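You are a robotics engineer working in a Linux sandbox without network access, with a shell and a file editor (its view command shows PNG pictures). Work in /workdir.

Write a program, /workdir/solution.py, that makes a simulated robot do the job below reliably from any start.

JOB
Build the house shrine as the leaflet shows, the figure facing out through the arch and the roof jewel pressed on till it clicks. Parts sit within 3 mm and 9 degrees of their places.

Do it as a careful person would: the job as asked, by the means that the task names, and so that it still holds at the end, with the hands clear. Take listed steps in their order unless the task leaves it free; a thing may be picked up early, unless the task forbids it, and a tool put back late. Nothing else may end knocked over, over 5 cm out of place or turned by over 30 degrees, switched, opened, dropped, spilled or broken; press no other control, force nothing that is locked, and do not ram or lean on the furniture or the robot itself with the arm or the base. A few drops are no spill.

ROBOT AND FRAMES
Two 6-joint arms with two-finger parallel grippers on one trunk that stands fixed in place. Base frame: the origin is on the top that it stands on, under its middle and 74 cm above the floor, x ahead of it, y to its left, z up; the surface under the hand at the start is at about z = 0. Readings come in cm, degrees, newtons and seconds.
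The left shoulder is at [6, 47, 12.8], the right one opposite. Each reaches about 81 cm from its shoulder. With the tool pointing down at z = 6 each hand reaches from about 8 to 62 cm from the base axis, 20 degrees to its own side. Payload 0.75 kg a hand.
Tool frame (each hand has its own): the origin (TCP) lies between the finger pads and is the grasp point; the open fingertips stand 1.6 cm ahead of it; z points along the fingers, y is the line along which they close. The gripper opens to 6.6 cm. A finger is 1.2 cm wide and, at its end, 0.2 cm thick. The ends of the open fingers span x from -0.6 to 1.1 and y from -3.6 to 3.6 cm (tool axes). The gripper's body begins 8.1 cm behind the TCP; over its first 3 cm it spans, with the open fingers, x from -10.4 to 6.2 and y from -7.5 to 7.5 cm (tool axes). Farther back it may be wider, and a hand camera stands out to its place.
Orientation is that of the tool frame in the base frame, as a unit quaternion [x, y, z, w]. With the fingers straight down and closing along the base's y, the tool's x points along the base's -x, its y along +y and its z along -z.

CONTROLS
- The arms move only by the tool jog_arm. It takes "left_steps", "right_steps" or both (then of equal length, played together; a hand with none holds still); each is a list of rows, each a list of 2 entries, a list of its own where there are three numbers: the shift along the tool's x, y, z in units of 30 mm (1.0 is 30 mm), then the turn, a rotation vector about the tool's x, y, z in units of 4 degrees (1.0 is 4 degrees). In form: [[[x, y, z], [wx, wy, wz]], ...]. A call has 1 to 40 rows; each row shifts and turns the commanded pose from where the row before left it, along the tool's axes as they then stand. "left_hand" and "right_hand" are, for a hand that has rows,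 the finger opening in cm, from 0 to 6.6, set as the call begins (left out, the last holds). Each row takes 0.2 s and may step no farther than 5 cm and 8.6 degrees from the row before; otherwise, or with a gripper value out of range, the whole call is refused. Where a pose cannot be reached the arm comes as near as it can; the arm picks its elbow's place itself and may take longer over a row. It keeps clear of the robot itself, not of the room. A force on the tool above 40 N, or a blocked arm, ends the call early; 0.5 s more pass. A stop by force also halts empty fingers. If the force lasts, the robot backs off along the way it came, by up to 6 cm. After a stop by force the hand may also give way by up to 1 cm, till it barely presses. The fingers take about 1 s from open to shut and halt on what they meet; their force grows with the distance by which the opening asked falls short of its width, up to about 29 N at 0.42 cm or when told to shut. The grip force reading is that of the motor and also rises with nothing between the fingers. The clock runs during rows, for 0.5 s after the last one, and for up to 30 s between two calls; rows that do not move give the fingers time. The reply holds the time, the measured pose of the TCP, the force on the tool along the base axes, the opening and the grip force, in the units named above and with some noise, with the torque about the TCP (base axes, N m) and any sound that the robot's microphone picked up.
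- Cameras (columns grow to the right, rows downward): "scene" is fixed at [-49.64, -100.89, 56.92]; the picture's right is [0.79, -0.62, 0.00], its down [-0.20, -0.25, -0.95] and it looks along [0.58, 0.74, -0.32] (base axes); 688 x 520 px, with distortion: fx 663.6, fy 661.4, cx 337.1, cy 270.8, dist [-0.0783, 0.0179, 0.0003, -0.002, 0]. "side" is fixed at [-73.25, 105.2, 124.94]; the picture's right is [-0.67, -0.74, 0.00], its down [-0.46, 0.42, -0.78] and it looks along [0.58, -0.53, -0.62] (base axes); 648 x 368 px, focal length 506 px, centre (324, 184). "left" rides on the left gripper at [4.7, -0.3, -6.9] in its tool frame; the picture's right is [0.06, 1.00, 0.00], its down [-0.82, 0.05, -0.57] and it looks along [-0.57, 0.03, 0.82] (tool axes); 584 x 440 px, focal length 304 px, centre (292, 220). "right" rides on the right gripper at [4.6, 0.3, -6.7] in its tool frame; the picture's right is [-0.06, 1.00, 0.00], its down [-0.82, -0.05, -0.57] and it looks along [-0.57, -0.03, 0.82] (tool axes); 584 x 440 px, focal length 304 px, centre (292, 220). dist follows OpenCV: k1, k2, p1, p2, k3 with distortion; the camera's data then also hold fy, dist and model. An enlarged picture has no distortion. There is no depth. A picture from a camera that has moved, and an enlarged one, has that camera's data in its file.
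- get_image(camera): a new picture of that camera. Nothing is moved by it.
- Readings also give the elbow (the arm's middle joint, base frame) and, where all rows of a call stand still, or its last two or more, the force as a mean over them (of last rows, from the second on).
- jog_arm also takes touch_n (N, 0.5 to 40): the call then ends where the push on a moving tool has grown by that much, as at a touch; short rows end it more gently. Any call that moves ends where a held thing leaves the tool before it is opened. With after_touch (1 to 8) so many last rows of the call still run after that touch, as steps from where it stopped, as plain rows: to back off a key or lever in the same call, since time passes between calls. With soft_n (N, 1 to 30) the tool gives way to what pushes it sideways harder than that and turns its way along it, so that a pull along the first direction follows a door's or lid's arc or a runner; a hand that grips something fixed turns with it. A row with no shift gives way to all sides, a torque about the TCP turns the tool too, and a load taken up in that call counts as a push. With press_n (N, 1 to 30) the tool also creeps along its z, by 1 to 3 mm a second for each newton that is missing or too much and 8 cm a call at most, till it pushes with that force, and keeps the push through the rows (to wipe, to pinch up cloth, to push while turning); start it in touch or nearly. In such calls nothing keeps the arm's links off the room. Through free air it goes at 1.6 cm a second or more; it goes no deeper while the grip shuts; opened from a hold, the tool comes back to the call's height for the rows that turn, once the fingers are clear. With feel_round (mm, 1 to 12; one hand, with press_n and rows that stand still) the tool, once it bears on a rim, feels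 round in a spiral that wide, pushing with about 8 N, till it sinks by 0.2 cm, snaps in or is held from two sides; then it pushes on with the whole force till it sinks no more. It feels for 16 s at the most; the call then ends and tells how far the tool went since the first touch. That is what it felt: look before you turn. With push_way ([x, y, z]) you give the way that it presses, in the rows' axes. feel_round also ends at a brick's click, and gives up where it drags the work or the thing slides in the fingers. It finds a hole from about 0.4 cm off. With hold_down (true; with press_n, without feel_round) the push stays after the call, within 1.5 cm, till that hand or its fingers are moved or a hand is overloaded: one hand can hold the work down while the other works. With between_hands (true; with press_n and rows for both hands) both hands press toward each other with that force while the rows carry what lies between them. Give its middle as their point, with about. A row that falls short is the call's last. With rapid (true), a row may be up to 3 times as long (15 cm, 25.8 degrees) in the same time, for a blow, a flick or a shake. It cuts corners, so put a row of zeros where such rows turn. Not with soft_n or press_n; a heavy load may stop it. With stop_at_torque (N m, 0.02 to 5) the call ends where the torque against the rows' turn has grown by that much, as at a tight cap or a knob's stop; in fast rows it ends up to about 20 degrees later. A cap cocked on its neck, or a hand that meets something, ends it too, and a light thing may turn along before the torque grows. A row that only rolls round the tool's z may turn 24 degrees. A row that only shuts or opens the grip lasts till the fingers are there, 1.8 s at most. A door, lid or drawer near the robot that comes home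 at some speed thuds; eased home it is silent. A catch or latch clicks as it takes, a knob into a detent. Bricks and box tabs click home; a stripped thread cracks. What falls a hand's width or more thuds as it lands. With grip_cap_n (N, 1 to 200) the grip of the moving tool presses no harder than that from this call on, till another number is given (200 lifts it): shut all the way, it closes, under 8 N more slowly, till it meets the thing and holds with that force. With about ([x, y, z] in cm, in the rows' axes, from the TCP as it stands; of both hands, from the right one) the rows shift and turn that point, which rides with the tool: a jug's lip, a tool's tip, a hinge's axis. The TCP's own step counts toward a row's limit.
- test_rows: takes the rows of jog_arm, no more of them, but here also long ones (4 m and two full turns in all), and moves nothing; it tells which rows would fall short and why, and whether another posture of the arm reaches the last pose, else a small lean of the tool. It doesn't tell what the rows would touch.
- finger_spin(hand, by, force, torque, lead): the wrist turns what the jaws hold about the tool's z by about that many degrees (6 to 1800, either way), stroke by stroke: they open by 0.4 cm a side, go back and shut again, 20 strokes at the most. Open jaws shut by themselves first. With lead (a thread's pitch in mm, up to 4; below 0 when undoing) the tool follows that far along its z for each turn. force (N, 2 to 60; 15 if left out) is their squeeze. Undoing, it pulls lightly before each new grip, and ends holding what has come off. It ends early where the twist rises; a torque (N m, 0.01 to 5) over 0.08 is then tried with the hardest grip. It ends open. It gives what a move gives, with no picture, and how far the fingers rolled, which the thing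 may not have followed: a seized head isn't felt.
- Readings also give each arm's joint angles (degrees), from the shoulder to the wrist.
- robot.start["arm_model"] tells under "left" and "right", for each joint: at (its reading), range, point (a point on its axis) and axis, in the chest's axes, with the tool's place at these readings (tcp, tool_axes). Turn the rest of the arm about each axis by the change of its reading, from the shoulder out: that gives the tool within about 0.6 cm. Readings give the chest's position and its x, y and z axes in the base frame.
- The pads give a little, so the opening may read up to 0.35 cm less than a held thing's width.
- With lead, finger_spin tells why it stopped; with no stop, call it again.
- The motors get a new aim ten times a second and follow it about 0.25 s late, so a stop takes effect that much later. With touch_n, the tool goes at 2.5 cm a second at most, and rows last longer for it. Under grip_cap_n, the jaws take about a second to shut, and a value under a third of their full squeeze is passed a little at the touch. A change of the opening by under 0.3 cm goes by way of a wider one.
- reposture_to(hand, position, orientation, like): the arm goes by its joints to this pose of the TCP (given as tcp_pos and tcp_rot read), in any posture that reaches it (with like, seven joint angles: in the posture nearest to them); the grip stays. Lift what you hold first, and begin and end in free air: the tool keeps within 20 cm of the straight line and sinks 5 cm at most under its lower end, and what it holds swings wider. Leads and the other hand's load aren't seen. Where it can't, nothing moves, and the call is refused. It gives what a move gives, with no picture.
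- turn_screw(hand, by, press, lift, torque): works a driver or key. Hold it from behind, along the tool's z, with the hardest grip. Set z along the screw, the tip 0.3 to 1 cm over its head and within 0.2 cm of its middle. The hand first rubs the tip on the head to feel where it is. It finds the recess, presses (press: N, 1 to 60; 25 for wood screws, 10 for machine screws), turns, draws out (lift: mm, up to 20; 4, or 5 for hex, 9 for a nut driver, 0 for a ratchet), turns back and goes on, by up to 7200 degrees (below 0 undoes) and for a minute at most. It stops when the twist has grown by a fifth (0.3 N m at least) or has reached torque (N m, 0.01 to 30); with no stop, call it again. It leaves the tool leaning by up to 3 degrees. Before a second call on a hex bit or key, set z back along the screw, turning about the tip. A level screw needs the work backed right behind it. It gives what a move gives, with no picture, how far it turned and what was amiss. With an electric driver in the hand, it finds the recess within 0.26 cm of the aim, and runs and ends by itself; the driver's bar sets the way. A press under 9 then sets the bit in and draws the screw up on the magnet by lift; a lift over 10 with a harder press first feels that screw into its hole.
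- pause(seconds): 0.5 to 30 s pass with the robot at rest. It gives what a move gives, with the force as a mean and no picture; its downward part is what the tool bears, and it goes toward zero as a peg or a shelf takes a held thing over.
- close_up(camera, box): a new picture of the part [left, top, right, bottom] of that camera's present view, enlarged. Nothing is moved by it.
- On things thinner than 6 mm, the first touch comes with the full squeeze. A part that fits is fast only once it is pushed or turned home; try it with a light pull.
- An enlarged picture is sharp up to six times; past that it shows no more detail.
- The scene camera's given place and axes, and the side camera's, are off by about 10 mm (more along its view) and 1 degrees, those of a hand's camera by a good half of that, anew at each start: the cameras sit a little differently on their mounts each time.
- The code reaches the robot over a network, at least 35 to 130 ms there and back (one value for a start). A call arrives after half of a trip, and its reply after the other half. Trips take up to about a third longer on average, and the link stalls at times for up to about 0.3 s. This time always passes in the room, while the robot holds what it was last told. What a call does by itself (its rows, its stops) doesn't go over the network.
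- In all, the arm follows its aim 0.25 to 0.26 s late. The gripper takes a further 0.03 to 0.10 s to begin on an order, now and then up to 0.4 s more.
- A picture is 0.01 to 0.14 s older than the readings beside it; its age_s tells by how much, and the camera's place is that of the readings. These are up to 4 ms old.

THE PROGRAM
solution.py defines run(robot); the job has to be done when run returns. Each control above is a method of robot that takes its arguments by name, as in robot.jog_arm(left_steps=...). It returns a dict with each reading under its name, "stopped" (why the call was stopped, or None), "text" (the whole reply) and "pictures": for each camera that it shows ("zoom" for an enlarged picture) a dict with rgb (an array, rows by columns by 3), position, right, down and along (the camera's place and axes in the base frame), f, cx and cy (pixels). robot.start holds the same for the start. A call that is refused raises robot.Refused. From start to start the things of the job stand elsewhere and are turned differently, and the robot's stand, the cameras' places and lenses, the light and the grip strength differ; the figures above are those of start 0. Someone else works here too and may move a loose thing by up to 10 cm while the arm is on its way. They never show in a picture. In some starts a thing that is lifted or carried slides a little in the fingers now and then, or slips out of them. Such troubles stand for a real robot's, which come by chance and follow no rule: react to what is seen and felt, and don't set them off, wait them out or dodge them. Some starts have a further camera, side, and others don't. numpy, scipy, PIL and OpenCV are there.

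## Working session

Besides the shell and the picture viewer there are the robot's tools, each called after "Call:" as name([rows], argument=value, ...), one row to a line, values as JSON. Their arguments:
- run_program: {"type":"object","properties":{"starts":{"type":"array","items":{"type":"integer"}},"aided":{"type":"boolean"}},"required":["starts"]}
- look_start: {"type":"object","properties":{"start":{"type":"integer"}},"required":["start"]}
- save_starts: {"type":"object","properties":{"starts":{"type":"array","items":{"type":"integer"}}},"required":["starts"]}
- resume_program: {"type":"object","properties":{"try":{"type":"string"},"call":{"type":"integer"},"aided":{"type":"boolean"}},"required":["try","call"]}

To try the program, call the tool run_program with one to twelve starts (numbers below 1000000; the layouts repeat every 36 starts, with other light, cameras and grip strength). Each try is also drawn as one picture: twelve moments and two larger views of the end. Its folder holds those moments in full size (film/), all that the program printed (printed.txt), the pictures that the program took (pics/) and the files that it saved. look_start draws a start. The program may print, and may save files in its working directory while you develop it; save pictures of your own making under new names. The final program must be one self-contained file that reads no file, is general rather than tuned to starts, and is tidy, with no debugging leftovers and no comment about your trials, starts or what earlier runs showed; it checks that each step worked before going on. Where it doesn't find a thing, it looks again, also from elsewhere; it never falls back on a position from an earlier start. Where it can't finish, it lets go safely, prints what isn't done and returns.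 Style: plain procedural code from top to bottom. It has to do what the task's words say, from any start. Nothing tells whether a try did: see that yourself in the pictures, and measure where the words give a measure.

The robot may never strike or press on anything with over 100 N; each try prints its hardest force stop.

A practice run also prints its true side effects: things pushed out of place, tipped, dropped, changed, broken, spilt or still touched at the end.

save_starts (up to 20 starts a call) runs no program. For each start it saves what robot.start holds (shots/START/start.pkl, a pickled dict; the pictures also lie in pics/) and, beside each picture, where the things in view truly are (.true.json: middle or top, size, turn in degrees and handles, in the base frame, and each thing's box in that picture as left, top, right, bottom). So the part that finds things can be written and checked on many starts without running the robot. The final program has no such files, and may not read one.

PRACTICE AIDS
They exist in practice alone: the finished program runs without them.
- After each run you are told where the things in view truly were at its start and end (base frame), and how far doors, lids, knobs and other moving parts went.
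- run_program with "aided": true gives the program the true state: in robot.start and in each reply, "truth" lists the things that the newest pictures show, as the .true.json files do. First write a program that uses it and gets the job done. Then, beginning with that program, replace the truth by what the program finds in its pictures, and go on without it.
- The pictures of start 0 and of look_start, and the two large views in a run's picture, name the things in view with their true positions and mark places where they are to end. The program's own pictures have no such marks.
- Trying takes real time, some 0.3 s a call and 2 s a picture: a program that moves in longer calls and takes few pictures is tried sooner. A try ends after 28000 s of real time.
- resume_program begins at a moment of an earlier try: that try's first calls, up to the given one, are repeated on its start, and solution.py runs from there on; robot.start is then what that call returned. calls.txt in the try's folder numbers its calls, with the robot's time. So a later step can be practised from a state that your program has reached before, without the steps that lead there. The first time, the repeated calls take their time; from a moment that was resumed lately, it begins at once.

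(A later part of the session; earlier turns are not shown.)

```bash
cd /workdir; cat src/a_geom.py src/b_kin.py src/c_vision.py
```

```text
from collections import namedtuple
from itertools import product

import cv2
import numpy as np
from scipy.linalg import block_diag
from scipy.sparse.csgraph import dijkstra
from scipy.spatial import ConvexHull
from scipy.spatial.distance import cdist
from scipy.spatial.transform import Rotation


# ---------------------------------------------------------------- poses (4x4, cm)

def pose(p=(0, 0, 0), R=None):
    T = np.eye(4)
    T[:3, 3] = p
    if R is not None:
        T[:3, :3] = R
    return T


def rot(axis, degrees):
    return Rotation.from_euler(axis, degrees, degrees=True).as_matrix()


def from_vec(v):
    return cv2.Rodrigues(np.asarray(v, float))[0]


def to_vec(R):
    return Rotation.from_matrix(R).as_rotvec()


def flat(x, y, z=0.0, yaw=0.0):
    return pose((x, y, z), rot('z', yaw))


def inv(T):
    return pose(-T[:3, :3].T @ T[:3, 3], T[:3, :3].T)


def apply(T, points):
    return np.asarray(points, float) @ T[:3, :3].T + T[:3, 3]


def nudge(T, step):
    """The pose shifted by step[:3] and turned about its origin by step[3:] (outer axes)."""
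    return pose(T[:3, 3] + step[:3], from_vec(step[3:]) @ T[:3, :3])


def moved(T, shift):
    return pose(shift) @ T


def raised(T, height):
    return moved(T, (0, 0, height))


def between(A, B):
    """The step that nudges A onto B."""
    return np.r_[B[:3, 3] - A[:3, 3], to_vec(B[:3, :3] @ A[:3, :3].T)]


def yaw_of(T):
    return np.degrees(np.arctan2(T[1, 0] - T[0, 1], T[0, 0] + T[1, 1]))


def level(T):
    return flat(T[0, 3], T[1, 3], 0, yaw_of(T))


def lean_of(T):
    return np.degrees(np.arccos(np.clip(T[2, 2], -1, 1)))


def wrap(degrees, period=360.0):
    return (degrees + period / 2) % period - period / 2


def unit(v):
    v = np.asarray(v, float)
    return v / (np.linalg.norm(v, axis=-1, keepdims=True) + 1e-12)


def norm(v):
    return float(np.linalg.norm(v))


# ---------------------------------------------------------------- convex solids

def solid(points, stuff, creases=True):
    """A convex piece of one material: its planes, and its edges with the faces beside them."""
    points = np.asarray(points, float)
    hull = ConvexHull(points)
    planes, face = np.unique(np.round(hull.equations, 5) + 0.0, axis=0, return_inverse=True)
    face = face.ravel()
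    edges = []
    for i, triangle in enumerate(hull.simplices):
        for k, j in enumerate(hull.neighbors[i]):
            if i < j and planes[face[i], :3] @ planes[face[j], :3] < 0.9999:
                edges.append((triangle[(k + 1) % 3], triangle[(k + 2) % 3], face[i], face[j]))
    edges = np.array(edges)
    bend = np.sum(planes[edges[:, 2], :3] * planes[edges[:, 3], :3], axis=1)
    return dict(points=points, planes=planes, edges=edges, stuff=stuff, sharp=(bend < 0.6) & creases, round=False)


def stack(levels, stuff, x=0.0, y=0.0, creases=True):
    """A rectangular piece from its (half width, half depth, height) levels."""
    return solid([(x + i * a, y + j * b, z) for a, b, z in levels for i in (-1, 1) for j in (-1, 1)], stuff, creases)


def box(a, b, z0, z1, stuff, x=0.0, y=0.0, creases=True):
    return stack([(a, b, z0), (a, b, z1)], stuff, x, y, creases)


def turned(profile, stuff, x=0.0, y=0.0, squash=1.0, creases=False):
    """A round piece from its (radius, height) profile."""
    angles = np.arange(24) * np.pi / 12
    points = [(x + r * np.cos(a), y + squash * r * np.sin(a), z) for r, z in profile for a in angles]
    return dict(solid(points, stuff, creases), round=(x, y, squash) == (0, 0, 1))


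def sheet(outline, half, stuff, creases=True):
    """A plate in the x-z plane from the right half of its outline."""
    return solid([(i * x, j * half, z) for x, z in outline for i in (-1, 1) for j in (-1, 1)], stuff, creases)


def joined(parts):
    """One model from several, each with its pose."""
    return [dict(piece, points=apply(T, piece['points']), planes=piece['planes'] @ inv(T), round=False) for model, T in parts for piece in model]


# ---------------------------------------------------------------- arm kinematics (degrees)

SIDE = dict(left=1.0, right=-1.0)
SHOULDER = {h: np.array([6.0, 47.0 * s, 12.8]) for h, s in SIDE.items()}
UPPER, CRANK, FORE, HAND = 30.0, 5.955, 30.0, 19.98
JOINTS = [0, 1, 3, 4, 5, 6]
LOWEST = np.array([-170, -95, 26, -170, 12, -171.0])
HIGHEST = np.array([170, 66, 165, 170, 122, 171.0])


def turn_y(a):
    c, s = np.cos(a), np.sin(a)
    return np.array([[c, 0, s], [0, 1, 0], [-s, 0, c]])


def turn_z(a):
    c, s = np.cos(a), np.sin(a)
    return np.array([[c, -s, 0], [s, c, 0], [0, 0, 1]])


def chain(h, q):
    """The tool's pose, and each joint's axis and a point on it."""
    a, sign = np.radians(q), -SIDE[h]
    R0 = turn_z(sign * a[0])
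    R1 = R0 @ turn_y(a[1])
    R2 = R1 @ turn_y(a[2])
    R3 = R2 @ turn_z(sign * a[3])
    R4 = R3 @ turn_y(a[4])
    elbow = SHOULDER[h] + R1 @ (CRANK, 0, UPPER)
    wrist = elbow + R2[:, 2] * FORE
    axes = np.array([sign * R0[:, 2], R0[:, 1], R0[:, 1], sign * R2[:, 2], R3[:, 1], sign * R4[:, 2]])
    points = np.array([SHOULDER[h], SHOULDER[h], elbow, wrist, wrist, wrist])
    return pose(wrist + R4[:, 2] * HAND, R4 @ turn_z(sign * a[5])), axes, points


def forward(h, q):
    return chain(h, q)[0]


def jacobian(h, q):
    """The tool's shift (cm) and turn (radians) for one degree of each joint."""
    T, axes, points = chain(h, q)
    return np.radians(np.vstack([np.cross(axes, T[:3, 3] - points).T, axes.T]))


def inverse(h, T):
    """Joint angles for a tool pose, or for an array of them; the elbow comes out straight where a pose is too far."""
    x, y, z = np.moveaxis(T[..., :3, 3] - HAND * T[..., :3, 2] - SHOULDER[h], -1, 0)
    upper, crank, sign = np.hypot(UPPER, CRANK), np.arctan2(CRANK, UPPER), -SIDE[h]
    bend = np.arccos(np.clip((x * x + y * y + z * z - upper ** 2 - FORE ** 2) / (2 * upper * FORE), -1, 1))
    lift = np.arctan2(np.hypot(x, y), z) - np.arctan2(FORE * np.sin(bend), upper + FORE * np.cos(bend))
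    waist, (a, b, c) = np.arctan2(y, x), np.moveaxis(T[..., :3, :3], (-2, -1), (0, 1))
    a, b = np.cos(waist) * a + np.sin(waist) * b, np.cos(waist) * b - np.sin(waist) * a
    a, c = np.cos(lift + bend) * a - np.sin(lift + bend) * c, np.sin(lift + bend) * a + np.cos(lift + bend) * c
    return np.degrees(np.stack([sign * waist, lift - crank, bend + crank, sign * np.arctan2(b[2], a[2]),
                                np.arccos(np.clip(c[2], -1, 1)), sign * np.arctan2(c[1], -c[0])], -1))


def slack(q):
    """Degrees to the nearest end of the joint ranges that the program uses."""
    return np.minimum(q - LOWEST, HIGHEST - q).min(-1)


def aim(yaw, tilt=0.0):
    """Fingers down, the camera facing yaw; tilt swings the fingertips that way."""
    return turn_z(np.radians(yaw)) @ turn_y(np.radians(180.0 - tilt))


# ---------------------------------------------------------------- fitting models to pictures

COLOURS = dict(table=(125, 122, 116), red=(175, 55, 45), pit=(95, 25, 22), gold=(200, 150, 45), tan=(175, 145, 95),
               brown=(52, 40, 38), robe=(120, 52, 32), slate=(58, 58, 62), black=(32, 30, 30), paper=(200, 196, 190))
STUFFS = list(COLOURS)
KINDS = np.array([3, 0, 0, 1, 1, 2, 0, 2, 2, 3])
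OPPONENT = np.array([[0.25, 0.25, 0.25], [1.0, -1.0, 0.0], [0.4, 0.4, -0.8]], np.float32)
SHADES = np.array([COLOURS[s] for s in STUFFS]) @ OPPONENT.T
RECENT = []


def project(view, points):
    c = (np.asarray(points, float) - view['T'][:3, 3]) @ view['T'][:3, :3]
    return c[..., :2] / np.maximum(c[..., 2:], 0.3) * view['f'] + view['c']


def rays(view, pixels):
    d = (np.asarray(pixels, float) - view['c']) / view['f']
    return np.concatenate([d, np.ones(d.shape[:-1] + (1,))], -1) @ view['T'][:3, :3].T


def on_level(view, pixels, z):
    d = rays(view, pixels)
    return view['T'][:3, 3] + d * (z - view['T'][2, 3]) / np.minimum(d[..., 2:], -1e-3)


def cast(view, pixels, scene):
    """What each pixel shows of the scene, a list of (model, pose): depth, entry, material, normal."""
    d = rays(view, pixels)
    depth, owner = np.full(len(d), 1e3), np.full(len(d), -1)
    stuff, normal = np.zeros(len(d), int), np.zeros((len(d), 3))
    for n, (model, T) in enumerate(scene):
        eye = apply(inv(T), view['T'][:3, 3])
        for piece in model:
            uv = project(view, apply(T, piece['points']))
            near = np.flatnonzero(np.all((pixels >= uv.min(0)) & (pixels <= uv.max(0)), axis=1))
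            if not len(near):
                continue
            N = piece['planes'][:, :3]
            rate = d[near] @ T[:3, :3] @ N.T
            t = -(N @ eye + piece['planes'][:, 3]) / np.where(np.abs(rate) < 1e-9, 1e-9, rate)
            entry = np.where(rate < 0, t, -1e9)
            first = entry.max(1)
            hit = (first < np.where(rate >= 0, t, 1e9).min(1)) & (first > 0) & (first < depth[near])
            i = near[hit]
            depth[i], owner[i], stuff[i] = first[hit], n, STUFFS.index(piece['stuff'])
            normal[i] = N[entry.argmax(1)[hit]] @ T[:3, :3].T
    return depth, owner, stuff, normal


def outline(view, model, T, others=(), spacing=5.0):
    """Points along the model's visible edges, with their picture normals and the colour step expected there."""
    eye = apply(inv(T), view['T'][:3, 3])
    ends, source = [], []
    for n, piece in enumerate(model):
        front = piece['planes'][:, :3] @ eye + piece['planes'][:, 3] > 0
        e = piece['edges']
        e = e[(front[e[:, 2]] != front[e[:, 3]]) | (front[e[:, 2]] & piece['sharp'])]
        ends.append(piece['points'][e[:, :2]])
        source.append(np.c_[np.full(len(e), n), e[:, :2]])
    ends, source = np.concatenate(ends), np.concatenate(source)
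    uv = project(view, apply(T, ends))
    length = np.linalg.norm(uv[:, 1] - uv[:, 0], axis=1)
    count = np.diff(np.r_[0, np.round(np.cumsum(np.minimum(length, 1500) / spacing))]).astype(int)
    edge = np.repeat(np.arange(len(ends)), count)
    t = (np.arange(len(edge)) - np.repeat(np.cumsum(count) - count, count) + 0.5) / count[edge]
    points = ends[edge, 0] + t[:, None] * (ends[edge, 1] - ends[edge, 0])
    across = unit(uv[edge, 1] - uv[edge, 0])[:, ::-1] * (1, -1)
    world = apply(T, points)
    at = project(view, world)
    far = (world - view['T'][:3, 3]) @ view['T'][:3, 2]
    keep = np.flatnonzero(np.all((at > 4) & (at < np.array(view['img'].shape[1::-1]) - 5), axis=1) & (far > 1))
    points, across, at, far, edge, t = (a[keep] for a in (points, across, at, far, edge, t))
    scene = [(model, T)] + list(others)
    depth, owner, stuff, normal = (a.reshape((4, len(at)) + a.shape[1:]) for a in cast(
        view, np.concatenate([at + k * across for k in (-0.4, 0.4, -3, 3)]), scene))
    hidden = (depth[:2] < far - 0.25).any(0) | ((owner > 0) & (depth < far - 0.25)).any(0)
    own = ((owner[:2] == 0) & (np.abs(depth[:2] - far) < 0.6)).any(0)
    differs = (stuff[0] != stuff[1]) | (np.sum(normal[0] * normal[1], axis=1) < 0.7)
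    keep = ~hidden & own & differs
    step, kinds = SHADES[stuff[1]] - SHADES[stuff[0]], KINDS[stuff[:2].T]
    round_ = np.array([piece['round'] for piece in model])[source[edge, 0]]
    return dict(points=points[keep], across=across[keep], step=step[keep], kinds=kinds[keep], round=round_[keep], source=source[edge][keep], t=t[keep])


def cached(view, key, make):
    """A picture derived from the view; the latest few are kept."""
    if key not in view['layers']:
        view['layers'][key] = make()
        RECENT.append((view['layers'], key))
        if len(RECENT) > 30:
            layers, old = RECENT.pop(0)
            layers.pop(old, None)
    return view['layers'][key]


def layer(view, blur):
    """The picture in opponent colours, smoothed."""
    return cached(view, blur, lambda: cv2.GaussianBlur(view['img'].astype(np.float32) @ OPPONENT.T, (0, 0), blur))


def sample(image, pixels):
    pixels = (pixels - 0.5).astype(np.float32)
    return cv2.remap(image, pixels[..., 0], pixels[..., 1], cv2.INTER_LINEAR, borderMode=cv2.BORDER_REPLICATE)


def edge_likeness(change, step):
    """The size of changes of colour, counted less where they go against each mark's expected step."""
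    size = np.sqrt(np.einsum('...k,...k', change, change))
    agree = np.einsum('...k,...k', change, np.float32(unit(step))) / (size + 1e-6)
    return size * np.where(np.any(step, axis=-1), np.clip(0.25 + 1.25 * agree, 0.1, 1), np.float32(0.7))


def edge_strength(view, marks, at, reach):
    """How much each place along each normal looks like the expected edge."""
    stride = max(0.5, reach / 16)
    offsets = np.arange(-reach - stride, reach + 1.5 * stride, stride)
    line = at[:, None] + offsets[None, :, None] * marks['across'][:, None]
    image = layer(view, 0.8 if stride < 1 else 1.5)
    side = marks['across'][:, None, ::-1] * (1.5, -1.5)
    profile = (sample(image, line) + sample(image, line + side) + sample(image, line - side)) / 3
    slope = (profile[:, 2:] - profile[:, :-2]) / np.float32(2 * stride) / (profile[:, :, 0].mean(1) + 25)[:, None, None]
    return offsets[1:-1], edge_likeness(slope, marks['step'][:, None])


def match(view, marks, T, reach):
    """For each mark, the offset of the likeliest edge within reach, and a weight."""
    at = project(view, apply(T, marks['points']))
    offsets, raw = edge_strength(view, marks, at, reach)
    peak = np.zeros(raw.shape, bool)
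    peak[:, 1:-1] = (raw[:, 1:-1] >= raw[:, :-2]) & (raw[:, 1:-1] > raw[:, 2:])
    score = peak * raw / (raw + 0.05) * np.exp(-0.5 * (offsets / (0.8 * reach)) ** 2)
    i, k = np.arange(len(at)), np.clip(score.argmax(1), 1, len(offsets) - 2)
    a, b, c = raw[i, k - 1], raw[i, k], raw[i, k + 1]
    offset = offsets[k] + np.clip(0.5 * (a - c) / np.minimum(a - 2 * b + c, -1e-9), -1, 1) * (offsets[1] - offsets[0])
    weight = peak[i, k] * np.clip((b - 0.008) / 0.03, 0, 1)
    return at + offset[:, None] * marks['across'], weight


def pixel_rates(view, points, across, centre):
    """How far points move along their picture normals for a shift of their body and a turn about centre."""
    R = view['T'][:3, :3]
    c = (points - view['T'][:3, 3]) @ R
    g = np.c_[across, -np.sum(across * c[:, :2], axis=1) / c[:, 2]] * (view['f'] / c[:, 2:]) @ R.T
    return np.c_[g, np.cross(points - centre, g)]


def spread(shift, turn, axes=np.eye(3), lever=(0, 0, 0)):
    """The covariance of a pose known to so many cm and degrees, along and about axes that lie at lever from its origin."""
    A = np.kron(np.eye(2), axes)
    A[:3, 3:] = np.cross(lever, axes.T).T
    return A @ np.diag(np.r_[np.broadcast_to(shift, 3), np.radians(np.broadcast_to(turn, 3))] ** 2) @ A.T


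def body(model, T, doubt):
    """A model to be fitted, with the guess at its pose and that guess's covariance."""
    return dict(model=model, T=T, guess=T, doubt=doubt, share=0.0)


def scenery(bodies, but=None):
    return [(b['model'], b['T']) for b in bodies if b is not but]


def move_view(view, M):
    view['T'], view['hand'] = M @ view['T'], [(model, M @ T) for model, T in view['hand']]


def fit(views, bodies, others=(), pivot=None, reaches=(6, 4, 3, 2.5)):
    """Refine the bodies' poses on the edges of the views; with a pivot, the cameras give a little about it.
    Each body is told the share of its edges that was found. Gives the covariance of all poses."""
    count = len(bodies) + len(views) * (pivot is not None)
    cameras = [body(None, pose(pivot), spread(0.15, 0.35)) for _ in range(count - len(bodies))]
    prior = block_diag(*[np.linalg.inv(b['doubt']) for b in bodies + cameras])
    for reach in reaches:
        found = []
        for (i, b), (j, view) in product(enumerate(bodies), enumerate(views)):
            marks = outline(view, b['model'], b['T'], scenery(bodies, b) + list(others) + view['hand'])
            if len(marks['t']) > 5:
                found.append((i, j, marks) + match(view, marks, b['T'], reach))
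        for _ in range(4):
            H, g = prior.copy(), prior @ np.concatenate([between(b['T'], b['guess']) for b in bodies + cameras])
            tally = np.zeros((len(bodies), len(views), 2))
            for i, j, marks, target, weight in found:
                points = apply(bodies[i]['T'], marks['points'])
                miss = np.sum((target - project(views[j], points)) * marks['across'], axis=1)
                J = np.zeros((len(miss), count, 6))
                J[:, i] = pixel_rates(views[j], points, marks['across'], bodies[i]['T'][:3, 3])
                axis = bodies[i]['T'][:3, 2]
                J[:, i, 3:] -= np.outer(marks['round'] * (J[:, i, 3:] @ axis), axis)
                if cameras:
                    J[:, len(bodies) + j] = -pixel_rates(views[j], points, marks['across'], pivot)
                J, w = J.reshape(len(miss), -1), weight / (1 + (miss / (0.3 * reach)) ** 2) ** 2 / (1.0 + 0.02 * len(miss))
                H, g = H + J.T @ (J * w[:, None]), g + J.T @ (w * miss)
                tally[i, j] = np.sum(weight * (np.abs(miss) < 1.5)), len(miss)
            for n, (b, step) in enumerate(zip(bodies + cameras, np.linalg.solve(H, g).reshape(-1, 6))):
                b['T'], before = nudge(b['T'], step), b['T']
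                if n >= len(bodies):
                    move_view(views[n - len(bodies)], b['T'] @ inv(before))
    for b, counts in zip(bodies, tally):
        b['share'], b['counts'] = counts[:, 0].sum() / max(counts[:, 1].sum(), 10), counts
    return np.linalg.inv(H)


def ramp(x, low, high):
    return np.clip((x - low) / (high - low), 0, 1)


def sharp_tints(view):
    r, g, b = cv2.split(cv2.GaussianBlur(view['img'].astype(np.float32), (0, 0), 0.7) / view['white'])
    warm, sunny = (r - g) / (r + g + 0.25), (g - b) / (g + b + 0.25)
    lit = ramp(r, 0.36, 0.5)
    red = ramp(warm, 0.08, 0.16) * ramp(warm - 0.8 * sunny, -0.02, 0.04) * lit
    yellow = ramp(sunny, 0.05, 0.11) * (lit - red)
    dark = ramp(-(r + g + b) / 3, -0.66, -0.46) * (1 - red - yellow)
    return cv2.merge([red, yellow, dark, ramp(b, 0.9, 1.6)])


def tints(view, blur):
    """How reddish, yellowish, dark and bright each pixel is."""
    return cached(view, ('tints', blur), lambda: cv2.GaussianBlur(cached(view, 'tints', lambda: sharp_tints(view)), (0, 0), blur))


def agreement(view, marks, T, steps, width):
    """For each step of the pose, how well the tints on both sides of the outline suit the model, and how marked an edge lies between them."""
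    use = slice(None, None, 1 + len(marks['t']) // 160)
    arms, kinds, step = marks['points'][use] @ T[:3, :3].T, marks['kinds'][use], marks['step'][use]
    if len(arms) < 4:
        return np.zeros((2, len(steps)))
    turns = Rotation.from_rotvec(steps[:, 3:]).as_matrix()
    at = np.float32(project(view, arms @ turns.transpose(0, 2, 1) + (T[:3, 3] + steps[:, :3])[:, None]))
    across, blur = np.float32(marks['across'][use] * width), round(width * 0.5, 1)
    inside = np.all((at > 0) & (at < view['img'].shape[1::-1]), axis=2)
    wanted = np.diff(np.eye(4)[kinds] * (1, 1, 1, 0), axis=1)[:, 0]
    size = np.abs(wanted).sum(1, keepdims=True)
    change = sample(tints(view, blur), at + across) - sample(tints(view, blur), at - across)
    suits = np.sum(inside * np.einsum('hnk,nk->hn', change, np.float32(wanted / np.maximum(size, 1))), axis=1) / max(np.sum(size > 0), 1)
    ahead, behind = (sample(layer(view, blur), at + across * side) for side in (0.7, -0.7))
    raw = edge_likeness((ahead - behind) / ((ahead + behind)[..., :1] / 2 + 25), step)
    return np.array([suits, np.mean(inside * raw / (raw + 0.2), axis=1)])


def search(views, b, others=(), widths=(6, 4, 2.5, 1.6)):
    """Move a body to the pose near its guess whose outline best suits the pictures."""
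    dice = np.random.default_rng(0)
    root, prior = np.linalg.cholesky(b['doubt']).T, np.linalg.inv(b['doubt'])
    steps = np.r_[np.zeros((1, 6)), dice.normal(size=(1500, 6)) @ root * dice.uniform(0.5, 1.4, (1500, 1))]
    for n, width in enumerate(widths):
        T, here = b['T'], between(b['guess'], b['T'])
        suits, edges = np.mean([agreement(v, outline(v, b['model'], T, list(others) + v['hand']), T, steps - here, width) for v in views], axis=0)
        order = np.argsort(0.004 * np.sum(steps @ prior * steps, axis=1) - 0.6 * suits - edges)[:20]
        b['T'], b['suits'], elite = nudge(b['guess'], steps[order[0]]), suits[order[0]], steps[order]
        steps = np.r_[elite, np.repeat(elite, 30, axis=0) + dice.normal(size=(600, 6)) @ root * 0.35 * 0.55 ** n]


def locate(views, model, guess, doubt, others=()):
    """Search for a model near a guess, then fit it. Gives the body."""
    b = dict(body(model, guess, doubt), views=[dict(view) for view in views])
    search(views, b, others)
    fit(b['views'], [b], others, b['T'][:3, 3] if len(views) > 1 else None)
    return b


def likeness(view, model, T, others):
    """How well a posed model explains the edges and the tints of a picture."""
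    scene, size = list(others) + view['hand'], np.array(view['img'].shape[1::-1])
    marks = outline(view, model, T, scene, 3)
    if len(marks['t']) < 6:
        return 0.0
    at = project(view, apply(T, marks['points']))
    edges = edge_strength(view, marks, at, 1.5)[1].max(1)
    pixels = np.stack(np.meshgrid(*np.linspace(*np.clip([at.min(0) - 6, at.max(0) + 6], 1, size - 1), 32).T), -1)
    _, owner, stuff, _ = cast(view, pixels.reshape(-1, 2), [(model, T)] + scene)
    wrong = np.abs(sample(tints(view, 1.0), pixels).reshape(-1, 4) - np.eye(4)[KINDS[stuff]]) @ (2, 4, 0, 0)
    return np.mean(edges / (edges + 0.03)) - np.mean(wrong * (owner == 0))


def recognise(views, model, guess, doubt, yaws, others=()):
    """Locate a model at each of several turns about its own axis; gives the likeliest body."""
    first = locate(views, model, guess, doubt, others)
    if len(yaws) == 1:
        return first
    doubt = spread(np.minimum(np.sqrt(np.diag(doubt)[:3]), 0.25), (0.3, 0.3, 5))
    found = [locate(views, model, first['T'] @ flat(0, 0, 0, yaw), doubt, others) for yaw in yaws]
    best = max(found, key=lambda b: sum(likeness(view, model, b['T'], others) for view in b['views']))
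    best['guess'] = best['T']
    fit(best['views'], [best], others, best['T'][:3, 3] if len(views) > 1 else None, (4, 4, 3, 2.5))
    return best
```

```bash
cd /workdir; cat src/d_models.py src/e_arm.py src/f_plan.py
```

```text
# ---------------------------------------------------------------- shapes of the gripper and of the kit

def fingers(gap, whole=True):
    """The fingers in the tool frame; their tapered ends alone, or with the part next to the camera."""
    pieces = []
    for s in (-1, 1):
        ends = [(x, s * (gap / 2 + y), 1.6) for x in (-0.223, 0.77) for y in (0.0, 0.165)]
        ends += [(x, s * (gap / 2 + y), -3.0) for x in (-1.787, 1.721) for y in (0.412, 2.075)]
        pieces.append(solid(ends, 'black', False))
        if whole:
            roots = [(x, s * (gap / 2 + y), z) for x0, x1, y0, y1, z in
                     ((-1.8, 1.7, 0.4, 2.1, -2.9), (-2.6, 2.45, 0.45, 2.5, -4.2), (-2.6, 2.45, 0.5, 2.9, -5.6))
                     for x in (x0, x1) for y in (y0, y1)]
            pieces.append(solid(roots, 'black', False))
    return pieces


def pit(a, b, z, x=0.0, y=0.0):
    return box(a, b, z - 0.004, z + 0.004, 'pit', x, y)


def peg(a, top, z0, z1, z2, x=0.0, y=0.0):
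    return stack([(a, a, z0), (a, a, z1), (top, top, z2)], 'tan', x, y)


def limb(a, b, radius, stuff):
    """A rod with round ends."""
    ball = unit([(i, j, k) for i in (-1, 0, 1) for j in (-1, 0, 1) for k in (-1, 0, 1) if i or j or k]) * radius
    return solid(np.r_[ball + a, ball + b], stuff, False)


def eave(i, j):
    """An upturned corner of the roof."""
    points = [(8.2, 8.2, 0.6), (8.2, 8.2, 1.45), (5, 5, 0), (5, 5, 1.65), (8.13, 5, 0), (5, 8.13, 0), (8.13, 5, 0.75), (5, 8.13, 0.75)]
    return solid(np.array(points) * (i, j, 1), 'slate', False)


DECK, PEG = 2.4, 2.7
CORNERS = [(-1, 1), (1, 1), (-1, -1), (1, -1)]
PANEL = [(3.7, 0), (3.95, 0.25), (3.95, 11.55), (3.7, 11.8)]
SHAPES = dict(
    base=[box(7.5, 9.8, 0, 1.15, 'black'), box(7.1, 9.4, 1.15, DECK, 'red'), pit(1.03, 0.28, DECK, 0, 5.7), peg(0.47, 0.33, DECK, 3.1, 3.3, 0, PEG)]
    + [pit(0.53, 0.53, DECK, 4.5 * i, 3 + 4.5 * j) for i, j in CORNERS]
    + [turned([(r, DECK - 0.004), (r, DECK + 0.004)], 'pit', x, -6.9) for r, x in ((1.25, -5), (1.35, 0), (1.25, 5))],
    halo=[sheet([(1.3, 1.27), (2.0, 2.7), (2.55, 4), (2.75, 5.9), (2.6, 7.3), (2.3, 8.1), (1.3, 9.6), (0.02, 11.2)], 0.25, 'gold', False),
          box(1.27, 0.35, 1, 1.27, 'gold'), stack([(0.88, 0.13, 0), (0.98, 0.23, 0.1), (0.98, 0.23, 1)], 'gold')],
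    lotus=[turned([(1.8, 0), (1.8, 0.3)], 'gold'), turned([(1.8, 0.3), (2.2, 0.84), (2.11, 1.7)], 'gold', creases=True), peg(0.39, 0.27, 1.7, 2.38, 2.6)],
    figure=[turned(profile, 'robe', squash=0.8) for profile in (
        [(1.6, 0), (1.4, 2)], [(1.4, 2), (1.55, 3.9), (1.43, 5.03), (0.82, 5.66)], [(0.85, 5.6), (0.89, 6.37), (0.68, 7.02), (0.2, 7.43)])]
    + [box(0.14, 0.1, 0.55, 3.3, 'gold', 0, -1.25, False), turned([(0.15, 5.7), (0.44, 6.0), (0.44, 6.57), (0.15, 6.92)], 'tan', 0, -0.53, 0.75)]
    + [limb(a, (1.35 * s, -0.82, 3.36), 0.37, 'robe') for s in (-1, 1) for a in ((1.2 * s, -0.32, 4.7), (0, -1.46, 3.88))],
    post=[box(0.2875, 0.2875, 1, 13, 'red', 0.6125 * i, 0.6125 * j) for i, j in CORNERS]
    + [box(0.5, 0.5, 1, 13, 'red'), peg(0.35, 0.15, 13, 13.55, 14), peg(0.48, 0.36, 1, 0.25, 0)],
    plain=[sheet(PANEL, 0.25, 'brown')], lattice=[sheet(PANEL, 0.25, 'tan')],
    arch=[solid([(s * x, y, z) for x, z in PANEL + [(2.75, 0), (2.75, 11.8)] for y in (-0.25, 0.25)], 'gold') for s in (-1, 1)]
    + [box(2.75, 0.25, 0, 0.85, 'gold'), box(2.75, 0.25, 10.3, 11.8, 'gold')],
    bowl=[turned([(1.19, 0), (1.29, 0.1), (1.29, 0.8)], 'brown'), turned([(1.46, 2.796), (1.46, 2.804)], 'black'),
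          turned([(1.29, 0.8), (1.9, 1.3), (2.0, 1.7), (2.0, 2.6), (1.91, 2.8)], 'brown')],
    candlestick=[turned([(1.11, 0), (1.19, 0.08), (1.19, 0.87), (0.59, 1.28)], 'brown'), turned([(0.59, 1.28), (0.59, 3.55)], 'brown'),
                 turned([(0.59, 2.97), (0.78, 3.29), (0.59, 3.55)], 'brown'), turned([(0.59, 3.55), (0.99, 4.09), (0.99, 4.34)], 'brown'),
                 turned([(0.49, 4.34), (0.49, 6.19), (0.1, 6.4)], 'red')],
    lid=[turned([(1.3, 0), (1.4, 0.1), (1.4, 0.62)], 'gold'), turned([(1.9, 0.62), (1.9, 0.89), (1.34, 1.38), (0.62, 1.7)], 'gold'),
         turned([(0.62, 1.7), (0.62, 2.63), (0.29, 2.91)], 'gold')],
    ceiling=[stack([(5.6, 5.6, 0), (6.2, 6.2, 0.6), (6.2, 6.2, 1)], 'red'), peg(1.5, 1.3, 1, 2.15, 2.4)]
    + [pit(0.4, 0.4, z, 4.5 * i, 4.5 * j) for i, j in CORNERS for z in (0, 1)],
    roof=[stack([(a, b, 0), (a, b, 0.72), (min(a, 4.7), min(b, 4.7), 1.8)], 'slate', creases=False) for a, b in ((8.13, 5), (5, 8.13))]
    + [stack([(4.7, 4.7, 1.8), (1.68, 1.68, 3.8)], 'slate', creases=False), box(1.68, 1.68, 3.8, 5.12, 'gold'),
       turned([(0.26, 5.12), (0.26, 5.85), (0.16, 6.0)], 'gold')] + [eave(i, j) for i, j in CORNERS],
    jewel=[turned([(0.8, 0), (0.8, 0.3)], 'gold'), turned([(0.8, 0.3), (1.05, 0.8), (1.14, 1.4), (1.0, 2.0), (0.5, 2.6), (0.07, 3.3)], 'gold')],
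    rack=[box(4.63, 10.76, 0, 1.8, 'tan')], holder=[box(9.85, 2.9, 0, 2, 'tan')], leaflet=[box(0.05, 21.07, 0, 30.1, 'paper')])

# Rough solids for keeping clear: half width, half depth, bottom, top, corner radius.
BLOCKS = dict(
    base=[(7.5, 9.8, 0, DECK, 0)], halo=[(2.75, 0.35, 1, 8.5, 0), (1.4, 0.35, 0, 11.2, 0)], lotus=[(2.2, 2.2, 0, 1.7, 2.2), (0.4, 0.4, 0, 2.6, 0)],
    figure=[(1.7, 1.5, 0, 5.6, 1.2), (0.9, 0.9, 0, 7.4, 0.9)], post=[(0.9, 0.9, 1, 13, 0), (0.4, 0.4, 0, 14, 0)],
    plain=[(3.95, 0.25, 0, 11.8, 0)], lattice=[(3.95, 0.25, 0, 11.8, 0)], arch=[(3.95, 0.25, 0, 11.8, 0)],
    bowl=[(2, 2, 0, 2.8, 2)], candlestick=[(1.2, 1.2, 0, 1.2, 1.2), (1, 1, 0, 4.4, 1), (0.5, 0.5, 0, 6.4, 0.5)],
    lid=[(1.9, 1.9, 0, 1.4, 1.9), (0.65, 0.65, 0, 3, 0.65)], ceiling=[(6.2, 6.2, 0, 1, 0), (1.5, 1.5, 0, 2.4, 0)],
    roof=[(8.2, 8.2, 0, 1.5, 0), (4, 4, 0, 3, 0), (1.7, 1.7, 0, 5.1, 0), (0.3, 0.3, 0, 6, 0.3)], jewel=[(1.15, 1.15, 0, 3.3, 1.15)],
    rack=[(4.7, 10.8, 0, 1.8, 0)], holder=[(9.9, 2.9, 0, 2, 0)], leaflet=[(0.3, 21.2, 0, 30.2, 0)])

# How the parts stand in the rack, in the holder and on the base.
STORED = dict(
    rack={'halo': flat(0, -8.92, 1), 'plain': flat(0, -4.38, 0.6), 'lattice 1': flat(0, 0.03, 0.6), 'arch': flat(0, 4.43, 0.6),
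          'lattice 2': flat(0, 8.84, 0.6)},
    holder={'post %d' % (n + 1): flat(5 * n - 7.5, 0, 1) for n in range(4)}, base={})


# ---------------------------------------------------------------- moving the arms and taking pictures

NOMINAL = {h: SHOULDER[h].copy() for h in SIDE}
BAND = np.array([0.15, 0.6, 0.35, 0.15, 0.25, 0.12])
WIDE = 6.6
DETAIL = 30.0  # pixels to a cm in enlarged pictures
ARM = {h: dict(offset=np.zeros(6), held=None, white=None) for h in SIDE}
LINK = dict(robot=None, reply=None)


class Trouble(Exception):
    """A step did not go as planned."""


def other(h):
    return 'right' if h == 'left' else 'left'


def read_pose(reply, h):
    return pose(reply[h + '_tcp_pos'], Rotation.from_quat(reply[h + '_tcp_rot']).as_matrix())


def take_in(reply):
    LINK['reply'] = reply
    for h, arm in ARM.items():
        arm['q'] = inverse(h, moved(read_pose(reply, h), SHOULDER[h] - NOMINAL[h])) + arm['offset']
        arm['gap'] = reply[h + '_finger_gap']
        arm['tool'] = forward(h, arm['q'])


def connect(robot):
    LINK['robot'] = robot
    take_in(robot.start)
    for h, arm in ARM.items():
        picture = robot.start['pictures'][h]
        axes = Rotation.from_matrix(np.c_[picture['right'], picture['down'], picture['along']]).as_matrix()
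        arm['mount'] = inv(arm['tool']) @ pose(picture['position'], axes)
        arm['lens'] = dict(f=picture['f'], c=np.array([picture['cx'], picture['cy']]), size=np.array(picture['rgb'].shape[1::-1]))
        arm['command'] = arm['q'].copy()


def send(h, commands, rest=0, **options):
    """Play joint commands as rows, then rest for some rows. Tells why the arm was stopped, if it was."""
    arm = ARM[h]
    poses = [forward(h, q - arm['offset']) for q in [arm['command']] + list(commands)]
    steps = [inv(a) @ b for a, b in zip(poses, poses[1:])] + [np.eye(4)] * rest
    rows = [[(s[:3, 3] / 3).tolist(), (np.degrees(to_vec(s[:3, :3])) / 4).tolist()] for s in steps]
    for first in range(0, len(rows), 40):
        take_in(LINK['robot'].jog_arm(**{h + '_steps': rows[first:first + 40]}, **options))
        if LINK['reply']['stopped']:
            arm['command'] = arm['q'].copy()
            return LINK['reply']['stopped']
    if len(commands):
        arm['command'] = commands[-1]
    return None


def led(h, path):
    """Commands for a path that run ahead of it by each joint's friction."""
    arm = ARM[h]
    lead, commands = np.clip(arm['command'] - arm['q'], -BAND, BAND), []
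    for a, b in zip([arm['q']] + list(path), path):
        lead = np.clip(lead + 4 * (b - a), -BAND, BAND)
        commands.append(b + lead)
    return commands


def paced(h, path, pace):
    """The rows of a path of joint angles, speeding up and slowing down gently; pace is the share of full speed."""
    path = np.array(path)
    fine = np.concatenate([np.linspace(a, b, 2 + int(np.abs(b - a).max() / 3))[:-1] for a, b in zip(path, path[1:])] + [path[-1:]])
    poses = [forward(h, q) for q in fine]
    steps = np.array([between(a, b) for a, b in zip(poses, poses[1:])])
    cost = np.max([np.linalg.norm(steps[:, :3], axis=1) / 4.0, np.degrees(np.linalg.norm(steps[:, 3:], axis=1)) / 7.2,
                   np.abs(np.diff(fine, axis=0)).max(1) / 9], axis=0) / pace
    along = np.r_[0, np.cumsum(cost)]
    count = int(np.ceil(along[-1])) + 2
    speed = np.minimum(np.minimum(np.arange(1, count + 1), np.arange(count, 0, -1)) / 3, 1)
    at = np.cumsum(speed) / speed.sum() * along[-1]
    return list(np.array([np.interp(at, along, joint) for joint in fine.T]).T)


def follow(h, legs, rest=2, pace=1.0, **options):
    """Run through legs of joint angles in free air, one after another."""
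    arm, rows = ARM[h], []
    arm['command'] = arm['q'] + np.clip(arm['command'] - arm['q'], -BAND, BAND)
    for leg in legs:
        rows += paced(h, [rows[-1] if rows else arm['q']] + list(leg), pace)
    stopped = send(h, led(h, rows), rest, **options)
    if stopped:
        raise Trouble('the %s arm was stopped: %s' % (h, stopped))
    arm['command'] = arm['q'] + np.clip(arm['command'] - arm['q'], -BAND, BAND)


def straight(h, A, B):
    """Joint angles along the straight way from one tool pose to another."""
    step = between(A, B)
    count = 1 + int(max(norm(step[:3]), np.degrees(norm(step[3:])) / 3))
    return [inverse(h, nudge(A, step * (i + 1) / count)) for i in range(count)]


def set_gap(h, gap, rest=4, **options):
    send(h, [], rest, **{h + '_hand': float(np.clip(gap, 0, WIDE))}, **options)


def whiteness(image):
    """The colour of the grey table."""
    a = image[::3, ::3].reshape(-1, 3).astype(np.float32)
    grey = (np.ptp(a, axis=1) < 0.3 * a.mean(1)) & (a.mean(1) > 70) & (a.mean(1) < 200)
    return np.median(a[grey], axis=0) if grey.sum() > 500 else np.float32(COLOURS['table'])


def camera(h, q=None):
    arm = ARM[h]
    return dict(arm['lens'], T=(arm['tool'] if q is None else forward(h, q)) @ arm['mount'])


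def look(h, points=None):
    """A picture of the hand's camera, enlarged round the points if there are any."""
    arm, picture = ARM[h], None
    if points is not None:
        size, far = arm['lens']['size'], norm(np.mean(points, axis=0) - camera(h)['T'][:3, 3])
        uv = np.clip(project(camera(h), points), 0, size)
        half = size * max(np.max((np.ptp(uv, axis=0) + 16) / size), arm['lens']['f'] / (DETAIL * far), 0.2) / 2
        if half[0] < 0.46 * size[0]:
            middle = np.clip((uv.min(0) + uv.max(0)) / 2, half, size - half)
            box_ = [int(round(v)) for v in np.r_[middle - half, middle + half]]
            picture = LINK['robot'].close_up(camera=h, box=box_)['pictures']['zoom']
    if picture is None:
        picture = LINK['robot'].get_image(camera=h)['pictures'][h]
    image = picture['rgb']
    return dict(camera(h), f=picture['f'], c=np.array([picture['cx'], picture['cy']]), img=image, layers={}, arm=h,
                read=arm['q'] - arm['offset'], gap=arm['gap'], hand=[(fingers(arm['gap']), arm['tool'])], partner=ARM[other(h)]['q'].copy(),
                white=whiteness(image) if arm['white'] is None else arm['white'])


# ---------------------------------------------------------------- keeping clear of things

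THINGS = {}
ROOM = dict(floor=15.0, wall=52.0)
DICE = np.random.default_rng(1)
FINGER_BALLS = [(x, y, z, r) for xs, y, z, r in (
    ((-0.1, 0.65), 0.13, 1.47, 0.13), ((-0.25, 0.27, 0.75), 0.33, 0.7, 0.26), ((-0.45, 0.75), 0.58, -0.3, 0.42), ((-0.7, 0.8), 0.85, -1.5, 0.6),
    ((-1, 1), 1.25, -3, 0.85), ((-1.5, 1.4), 1.5, -4.7, 1.15), ((-1.3, 1.3), 2.0, -6.8, 1.5)) for x in xs]
BODY_BALLS = [(0, y, -10, 2.3) for y in (-5.6, -2.8, 0, 2.8, 5.6)] + [
    (4.9, 0, -7.8, 1.8), (3.5, 0, -10.5, 2.5), (-4, 0, -12, 2.8), (-7.8, 0, -12.5, 3.4), (0, 0, -13.5, 3.8), (0, 0, -17, 3.4), (0, 0, -20.5, 3.6)]
FIXED_BALLS = np.array([(-max(z - 10, 0) * 0.4, 0, z, 5.5 if z < 13 else 3.5) for z in range(3, 70, 5)]
                       + [(*SHOULDER[h][:2], z, r) for h in SIDE for z, r in ((-4, 12), (5, 7.5))])


def kind_of(name):
    return name.split()[0]


def block_corners(kind):
    return np.array([(i * a, j * b, z) for a, b, z0, z1, _ in BLOCKS[kind] for i, j in CORNERS for z in (z0, z1)])


def frame_points(kind):
    """Points along the edges of a kind's rough solids."""
    points = []
    for a, b, z0, z1, r in BLOCKS[kind]:
        grid = np.stack(np.meshgrid(*[np.linspace(-1, 1, 2 + int(n / 0.7)) for n in (a, b, (z1 - z0) / 2)]), -1).reshape(-1, 3)
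        grid = grid[np.sum(np.abs(grid) == 1, axis=1) > 1]
        across = unit(grid[:, :2]) if r else grid[:, :2]
        points.append(np.c_[across * (a, b), z0 + (grid[:, 2] + 1) * (z1 - z0) / 2])
    return np.concatenate(points)


FRAMES = {kind: frame_points(kind) for kind in BLOCKS}


def hand_balls(gap, held=None):
    """Balls (x, y, z, radius) round the gripper and what it holds, in the tool frame."""
    balls = np.array([(x, s * (gap / 2 + y), z, r) for x, y, z, r in FINGER_BALLS for s in (-1, 1)] + BODY_BALLS)
    if held:
        points = apply(held[1], FRAMES[kind_of(held[0])])
        balls = np.r_[balls, np.c_[points, np.zeros(len(points))]]
    return balls


def arm_balls(h, q, hand):
    """The balls of the hand and of the links, in the base frame."""
    T, _, points = chain(h, q)
    share = np.linspace(0, 1, 7)[:, None]
    upper, fore = points[1] + share * (points[2] - points[1]), points[2] + share[1:-1] * (points[3] - points[2])
    return np.c_[apply(T, hand[:, :3]), hand[:, 3]], np.r_[np.c_[upper, np.full(7, 4.8)], np.c_[fore, (4.2, 4, 3.4, 3.2, 3.2)]]


def obstacles(h, skip=(), things=None, partner=True):
    """What an arm has to avoid: rounded boxes, and balls."""
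    frames, sizes = [pose((0, 0, 50))], [(0, 0, 0, 0)]
    for name, T in (THINGS if things is None else things).items():
        if name not in skip:
            for a, b, z0, z1, r in BLOCKS[kind_of(name)]:
                frames.append(inv(T @ pose((0, 0, (z0 + z1) / 2))))
                sizes.append((a, b, (z1 - z0) / 2, r))
    balls = [FIXED_BALLS]
    if partner:
        mate = ARM[other(h)]
        balls += arm_balls(other(h), mate['q'], hand_balls(mate['gap'], mate['held']))
    return dict(frames=np.array(frames), sizes=np.array(sizes), balls=np.concatenate(balls))


def box_distance(points, space):
    """The distance of each point from the nearest rounded box."""
    local = np.abs(points @ space['frames'][:, :3, :3].transpose(0, 2, 1) + space['frames'][:, None, :3, 3])
    sizes = space['sizes'][:, None]
    side = local[..., :2] - sizes[..., :2] + sizes[..., 3:]
    side = np.linalg.norm(np.maximum(side, 0), axis=2) + np.minimum(side.max(2), 0) - sizes[..., 3]
    up = local[..., 2] - sizes[..., 2]
    return (np.hypot(np.maximum(side, 0), np.maximum(up, 0)) + np.minimum(np.maximum(side, up), 0)).min(0)


def ball_distance(a, b):
    return (cdist(a[:, :3], b[:, :3]) - a[:, 3:] - b[:, 3]).min()


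def clearance(h, q, hand, space):
    """The room left round an arm, and its height over what may stand on the table unseen (cm)."""
    front, links = arm_balls(h, q, hand)
    balls = np.r_[front, links[7:]]
    height = balls[:, 2] - balls[:, 3]
    room = min(np.min(box_distance(balls[:, :3], space) - balls[:, 3]), ball_distance(balls, space['balls']),
               ball_distance(front, links[:9]), np.min(ROOM['wall'] - balls[:, 0] - balls[:, 3]), height[balls[:, 3] > 1].min())
    return np.array([room, np.min(height - np.maximum(ROOM['floor'], np.minimum(np.abs(balls[:, 1]) - 48, 15)))])


def route(h, goal, margin=2.0):
    """Legs of joint angles that take an arm to the goal with room to spare, or None."""
    arm, space = ARM[h], obstacles(h)
    hand, nodes = hand_balls(arm['gap'], arm['held']), [arm['q'], goal]
    ends = [clearance(h, q, hand, space) - 0.2 for q in nodes]

    def roomy(q):
        need = np.min([room + np.abs(q - end).max() * np.array([0.08, 0.2]) for room, end in zip(ends, nodes)], axis=0)
        return np.all(clearance(h, q, hand, space) > np.minimum(need, margin))

    def free(i, j):
        count = 2 + int(np.sum(np.abs(nodes[i] - nodes[j]) * (1, 1, 0.8, 0.5, 0.5, 0.2)) / 2.2)
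        return all(roomy(q) for q in DICE.permutation(np.linspace(nodes[i], nodes[j], count + 1)[1:-1]))

    known = {}
    for extra in (0, 40, 120, 240):
        for n in range(extra):
            if n % 3:
                share = np.clip(DICE.uniform(-0.3, 1.3), 0, 1)
                q = nodes[0] + share * (goal - nodes[0]) + DICE.normal((0, -8, -3, 0, 0, 0), (12, 12, 14, 15, 18, 15)) * (0.7 + extra / 200)
            else:
                q = inverse(h, moved(forward(h, nodes[n % 2]), DICE.normal((0, 0, 1), 0.55) * DICE.uniform(2, 14)))
            q = np.clip(q, LOWEST, HIGHEST)
            if roomy(q):
                nodes.append(q)
        scaled = np.array(nodes) * (1, 1, 0.8, 0.6, 0.6, 0.5)
        cost = cdist(scaled, scaled) + 12
        for (i, j), fine in known.items():
            cost[i, j] = cost[j, i] = cost[i, j] if fine else 0
        for _ in range(150):
            total, before = dijkstra(cost, indices=0, return_predecessors=True)
            if np.isinf(total[1]):
                break
            way = [1]
            while way[0]:
                way.insert(0, before[way[0]])
            for i, j in zip(way, way[1:]):
                if (i, j) not in known:
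                    known[i, j] = known[j, i] = free(i, j)
                if not known[i, j]:
                    cost[i, j] = cost[j, i] = 0
                    break
            else:
                return [[nodes[i]] for i in way[1:]]
    return None


def go(h, goal, rest=2, then=()):
    """Take an arm round all obstacles to the goal, and on through further legs."""
    legs = route(h, goal)
    if legs is None:
        raise Trouble('no free way for the %s arm' % h)
    follow(h, legs + list(then), rest, 0.8 if ARM[h]['held'] else 1.0)


def park(h):
    home = inverse(h, pose((22, 33 * SIDE[h], 28), aim(-35 * SIDE[h])))
    if np.abs(home - ARM[h]['q']).max() > 5:
        go(h, home, 0)


def hidden_share(eye, points, space, more_balls):
    """How many of the points a box or a ball hides from the eye."""
    frames, sizes = space['frames'], space['sizes']
    half = sizes[:, None, :3] - sizes[:, None, 3:] * (0.15, 0.15, 0)
    start = points @ frames[:, :3, :3].transpose(0, 2, 1) + frames[:, None, :3, 3]
    way = (eye - points) @ frames[:, :3, :3].transpose(0, 2, 1) + 1e-9
    near, far = (-np.sign(way) * half - start) / way, (np.sign(way) * half - start) / way
    hidden = ((near.max(2) < far.min(2)) & (near.max(2) > 0.01) & (near.max(2) < 1)).any(0)
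    balls, way = np.r_[space['balls'], more_balls], eye - points
    arms = balls[:, None, :3] - points
    t = np.clip(np.sum(arms * way, axis=2) / np.sum(way * way, axis=1), 0, 1)
    return np.mean(hidden | (np.linalg.norm(arms - t[..., None] * way, axis=2) < balls[:, 3:]).any(0))


def vantages(h, points, far=(24, 38), rise=(25, 65), skip=(), unlike=(), spare=None):
    """Joint angles from which the hand's camera sees the points, the best first; unlike holds eyes to differ from."""
    arm, space, sight = ARM[h], obstacles(h), obstacles(h, skip)
    hand, centre, found = hand_balls(arm['gap'], arm['held']), np.mean(points, axis=0), []
    if spare is not None:
        space['balls'] = np.r_[space['balls'], spare]
    for _ in range(2500):
        back = turn_z(DICE.uniform(-np.pi, np.pi)) @ turn_y(-np.radians(DICE.uniform(*rise)))
        R = back @ turn_y(-np.pi / 2) @ turn_z(DICE.uniform(-np.pi, np.pi)) @ turn_z(np.pi / 2) @ turn_y(DICE.uniform(0, 0.4)) @ turn_z(-np.pi / 2)
        eye = centre + back[:, 0] * DICE.uniform(*far)
        T = pose(eye, R) @ inv(arm['mount'])
        q = inverse(h, T)
        if slack(q) < 2 or abs(q[3]) > 100 or clearance(h, q, hand, space).min() < 2.5:
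            continue
        uv = project(camera(h, q), points)
        outside = np.mean(np.any((uv < 10) | (uv > arm['lens']['size'] - 10), axis=1))
        hidden = hidden_share(eye, points, sight, np.c_[apply(T, hand[:28, :3]), hand[:28, 3] * 1.3])
        if hidden + outside > 0.7:
            continue
        alike = max([0] + [(unit(eye - centre) @ unit(e - centre)) ** 2 for e in unlike])
        found.append((5 * (hidden + outside) + 3 * alike + np.abs(q - arm['q']).max() / 100, len(found), q))
        if len(found) == 120:
            break
    return [q for cost, _, q in sorted(found)]


def face(h, points, **wishes):
    """Move a hand to where its camera sees the points, if it can."""
    for q in vantages(h, points, **wishes)[:4]:
        legs = route(h, q)
        if legs:
            follow(h, legs, 3)
            return True
    return False
```

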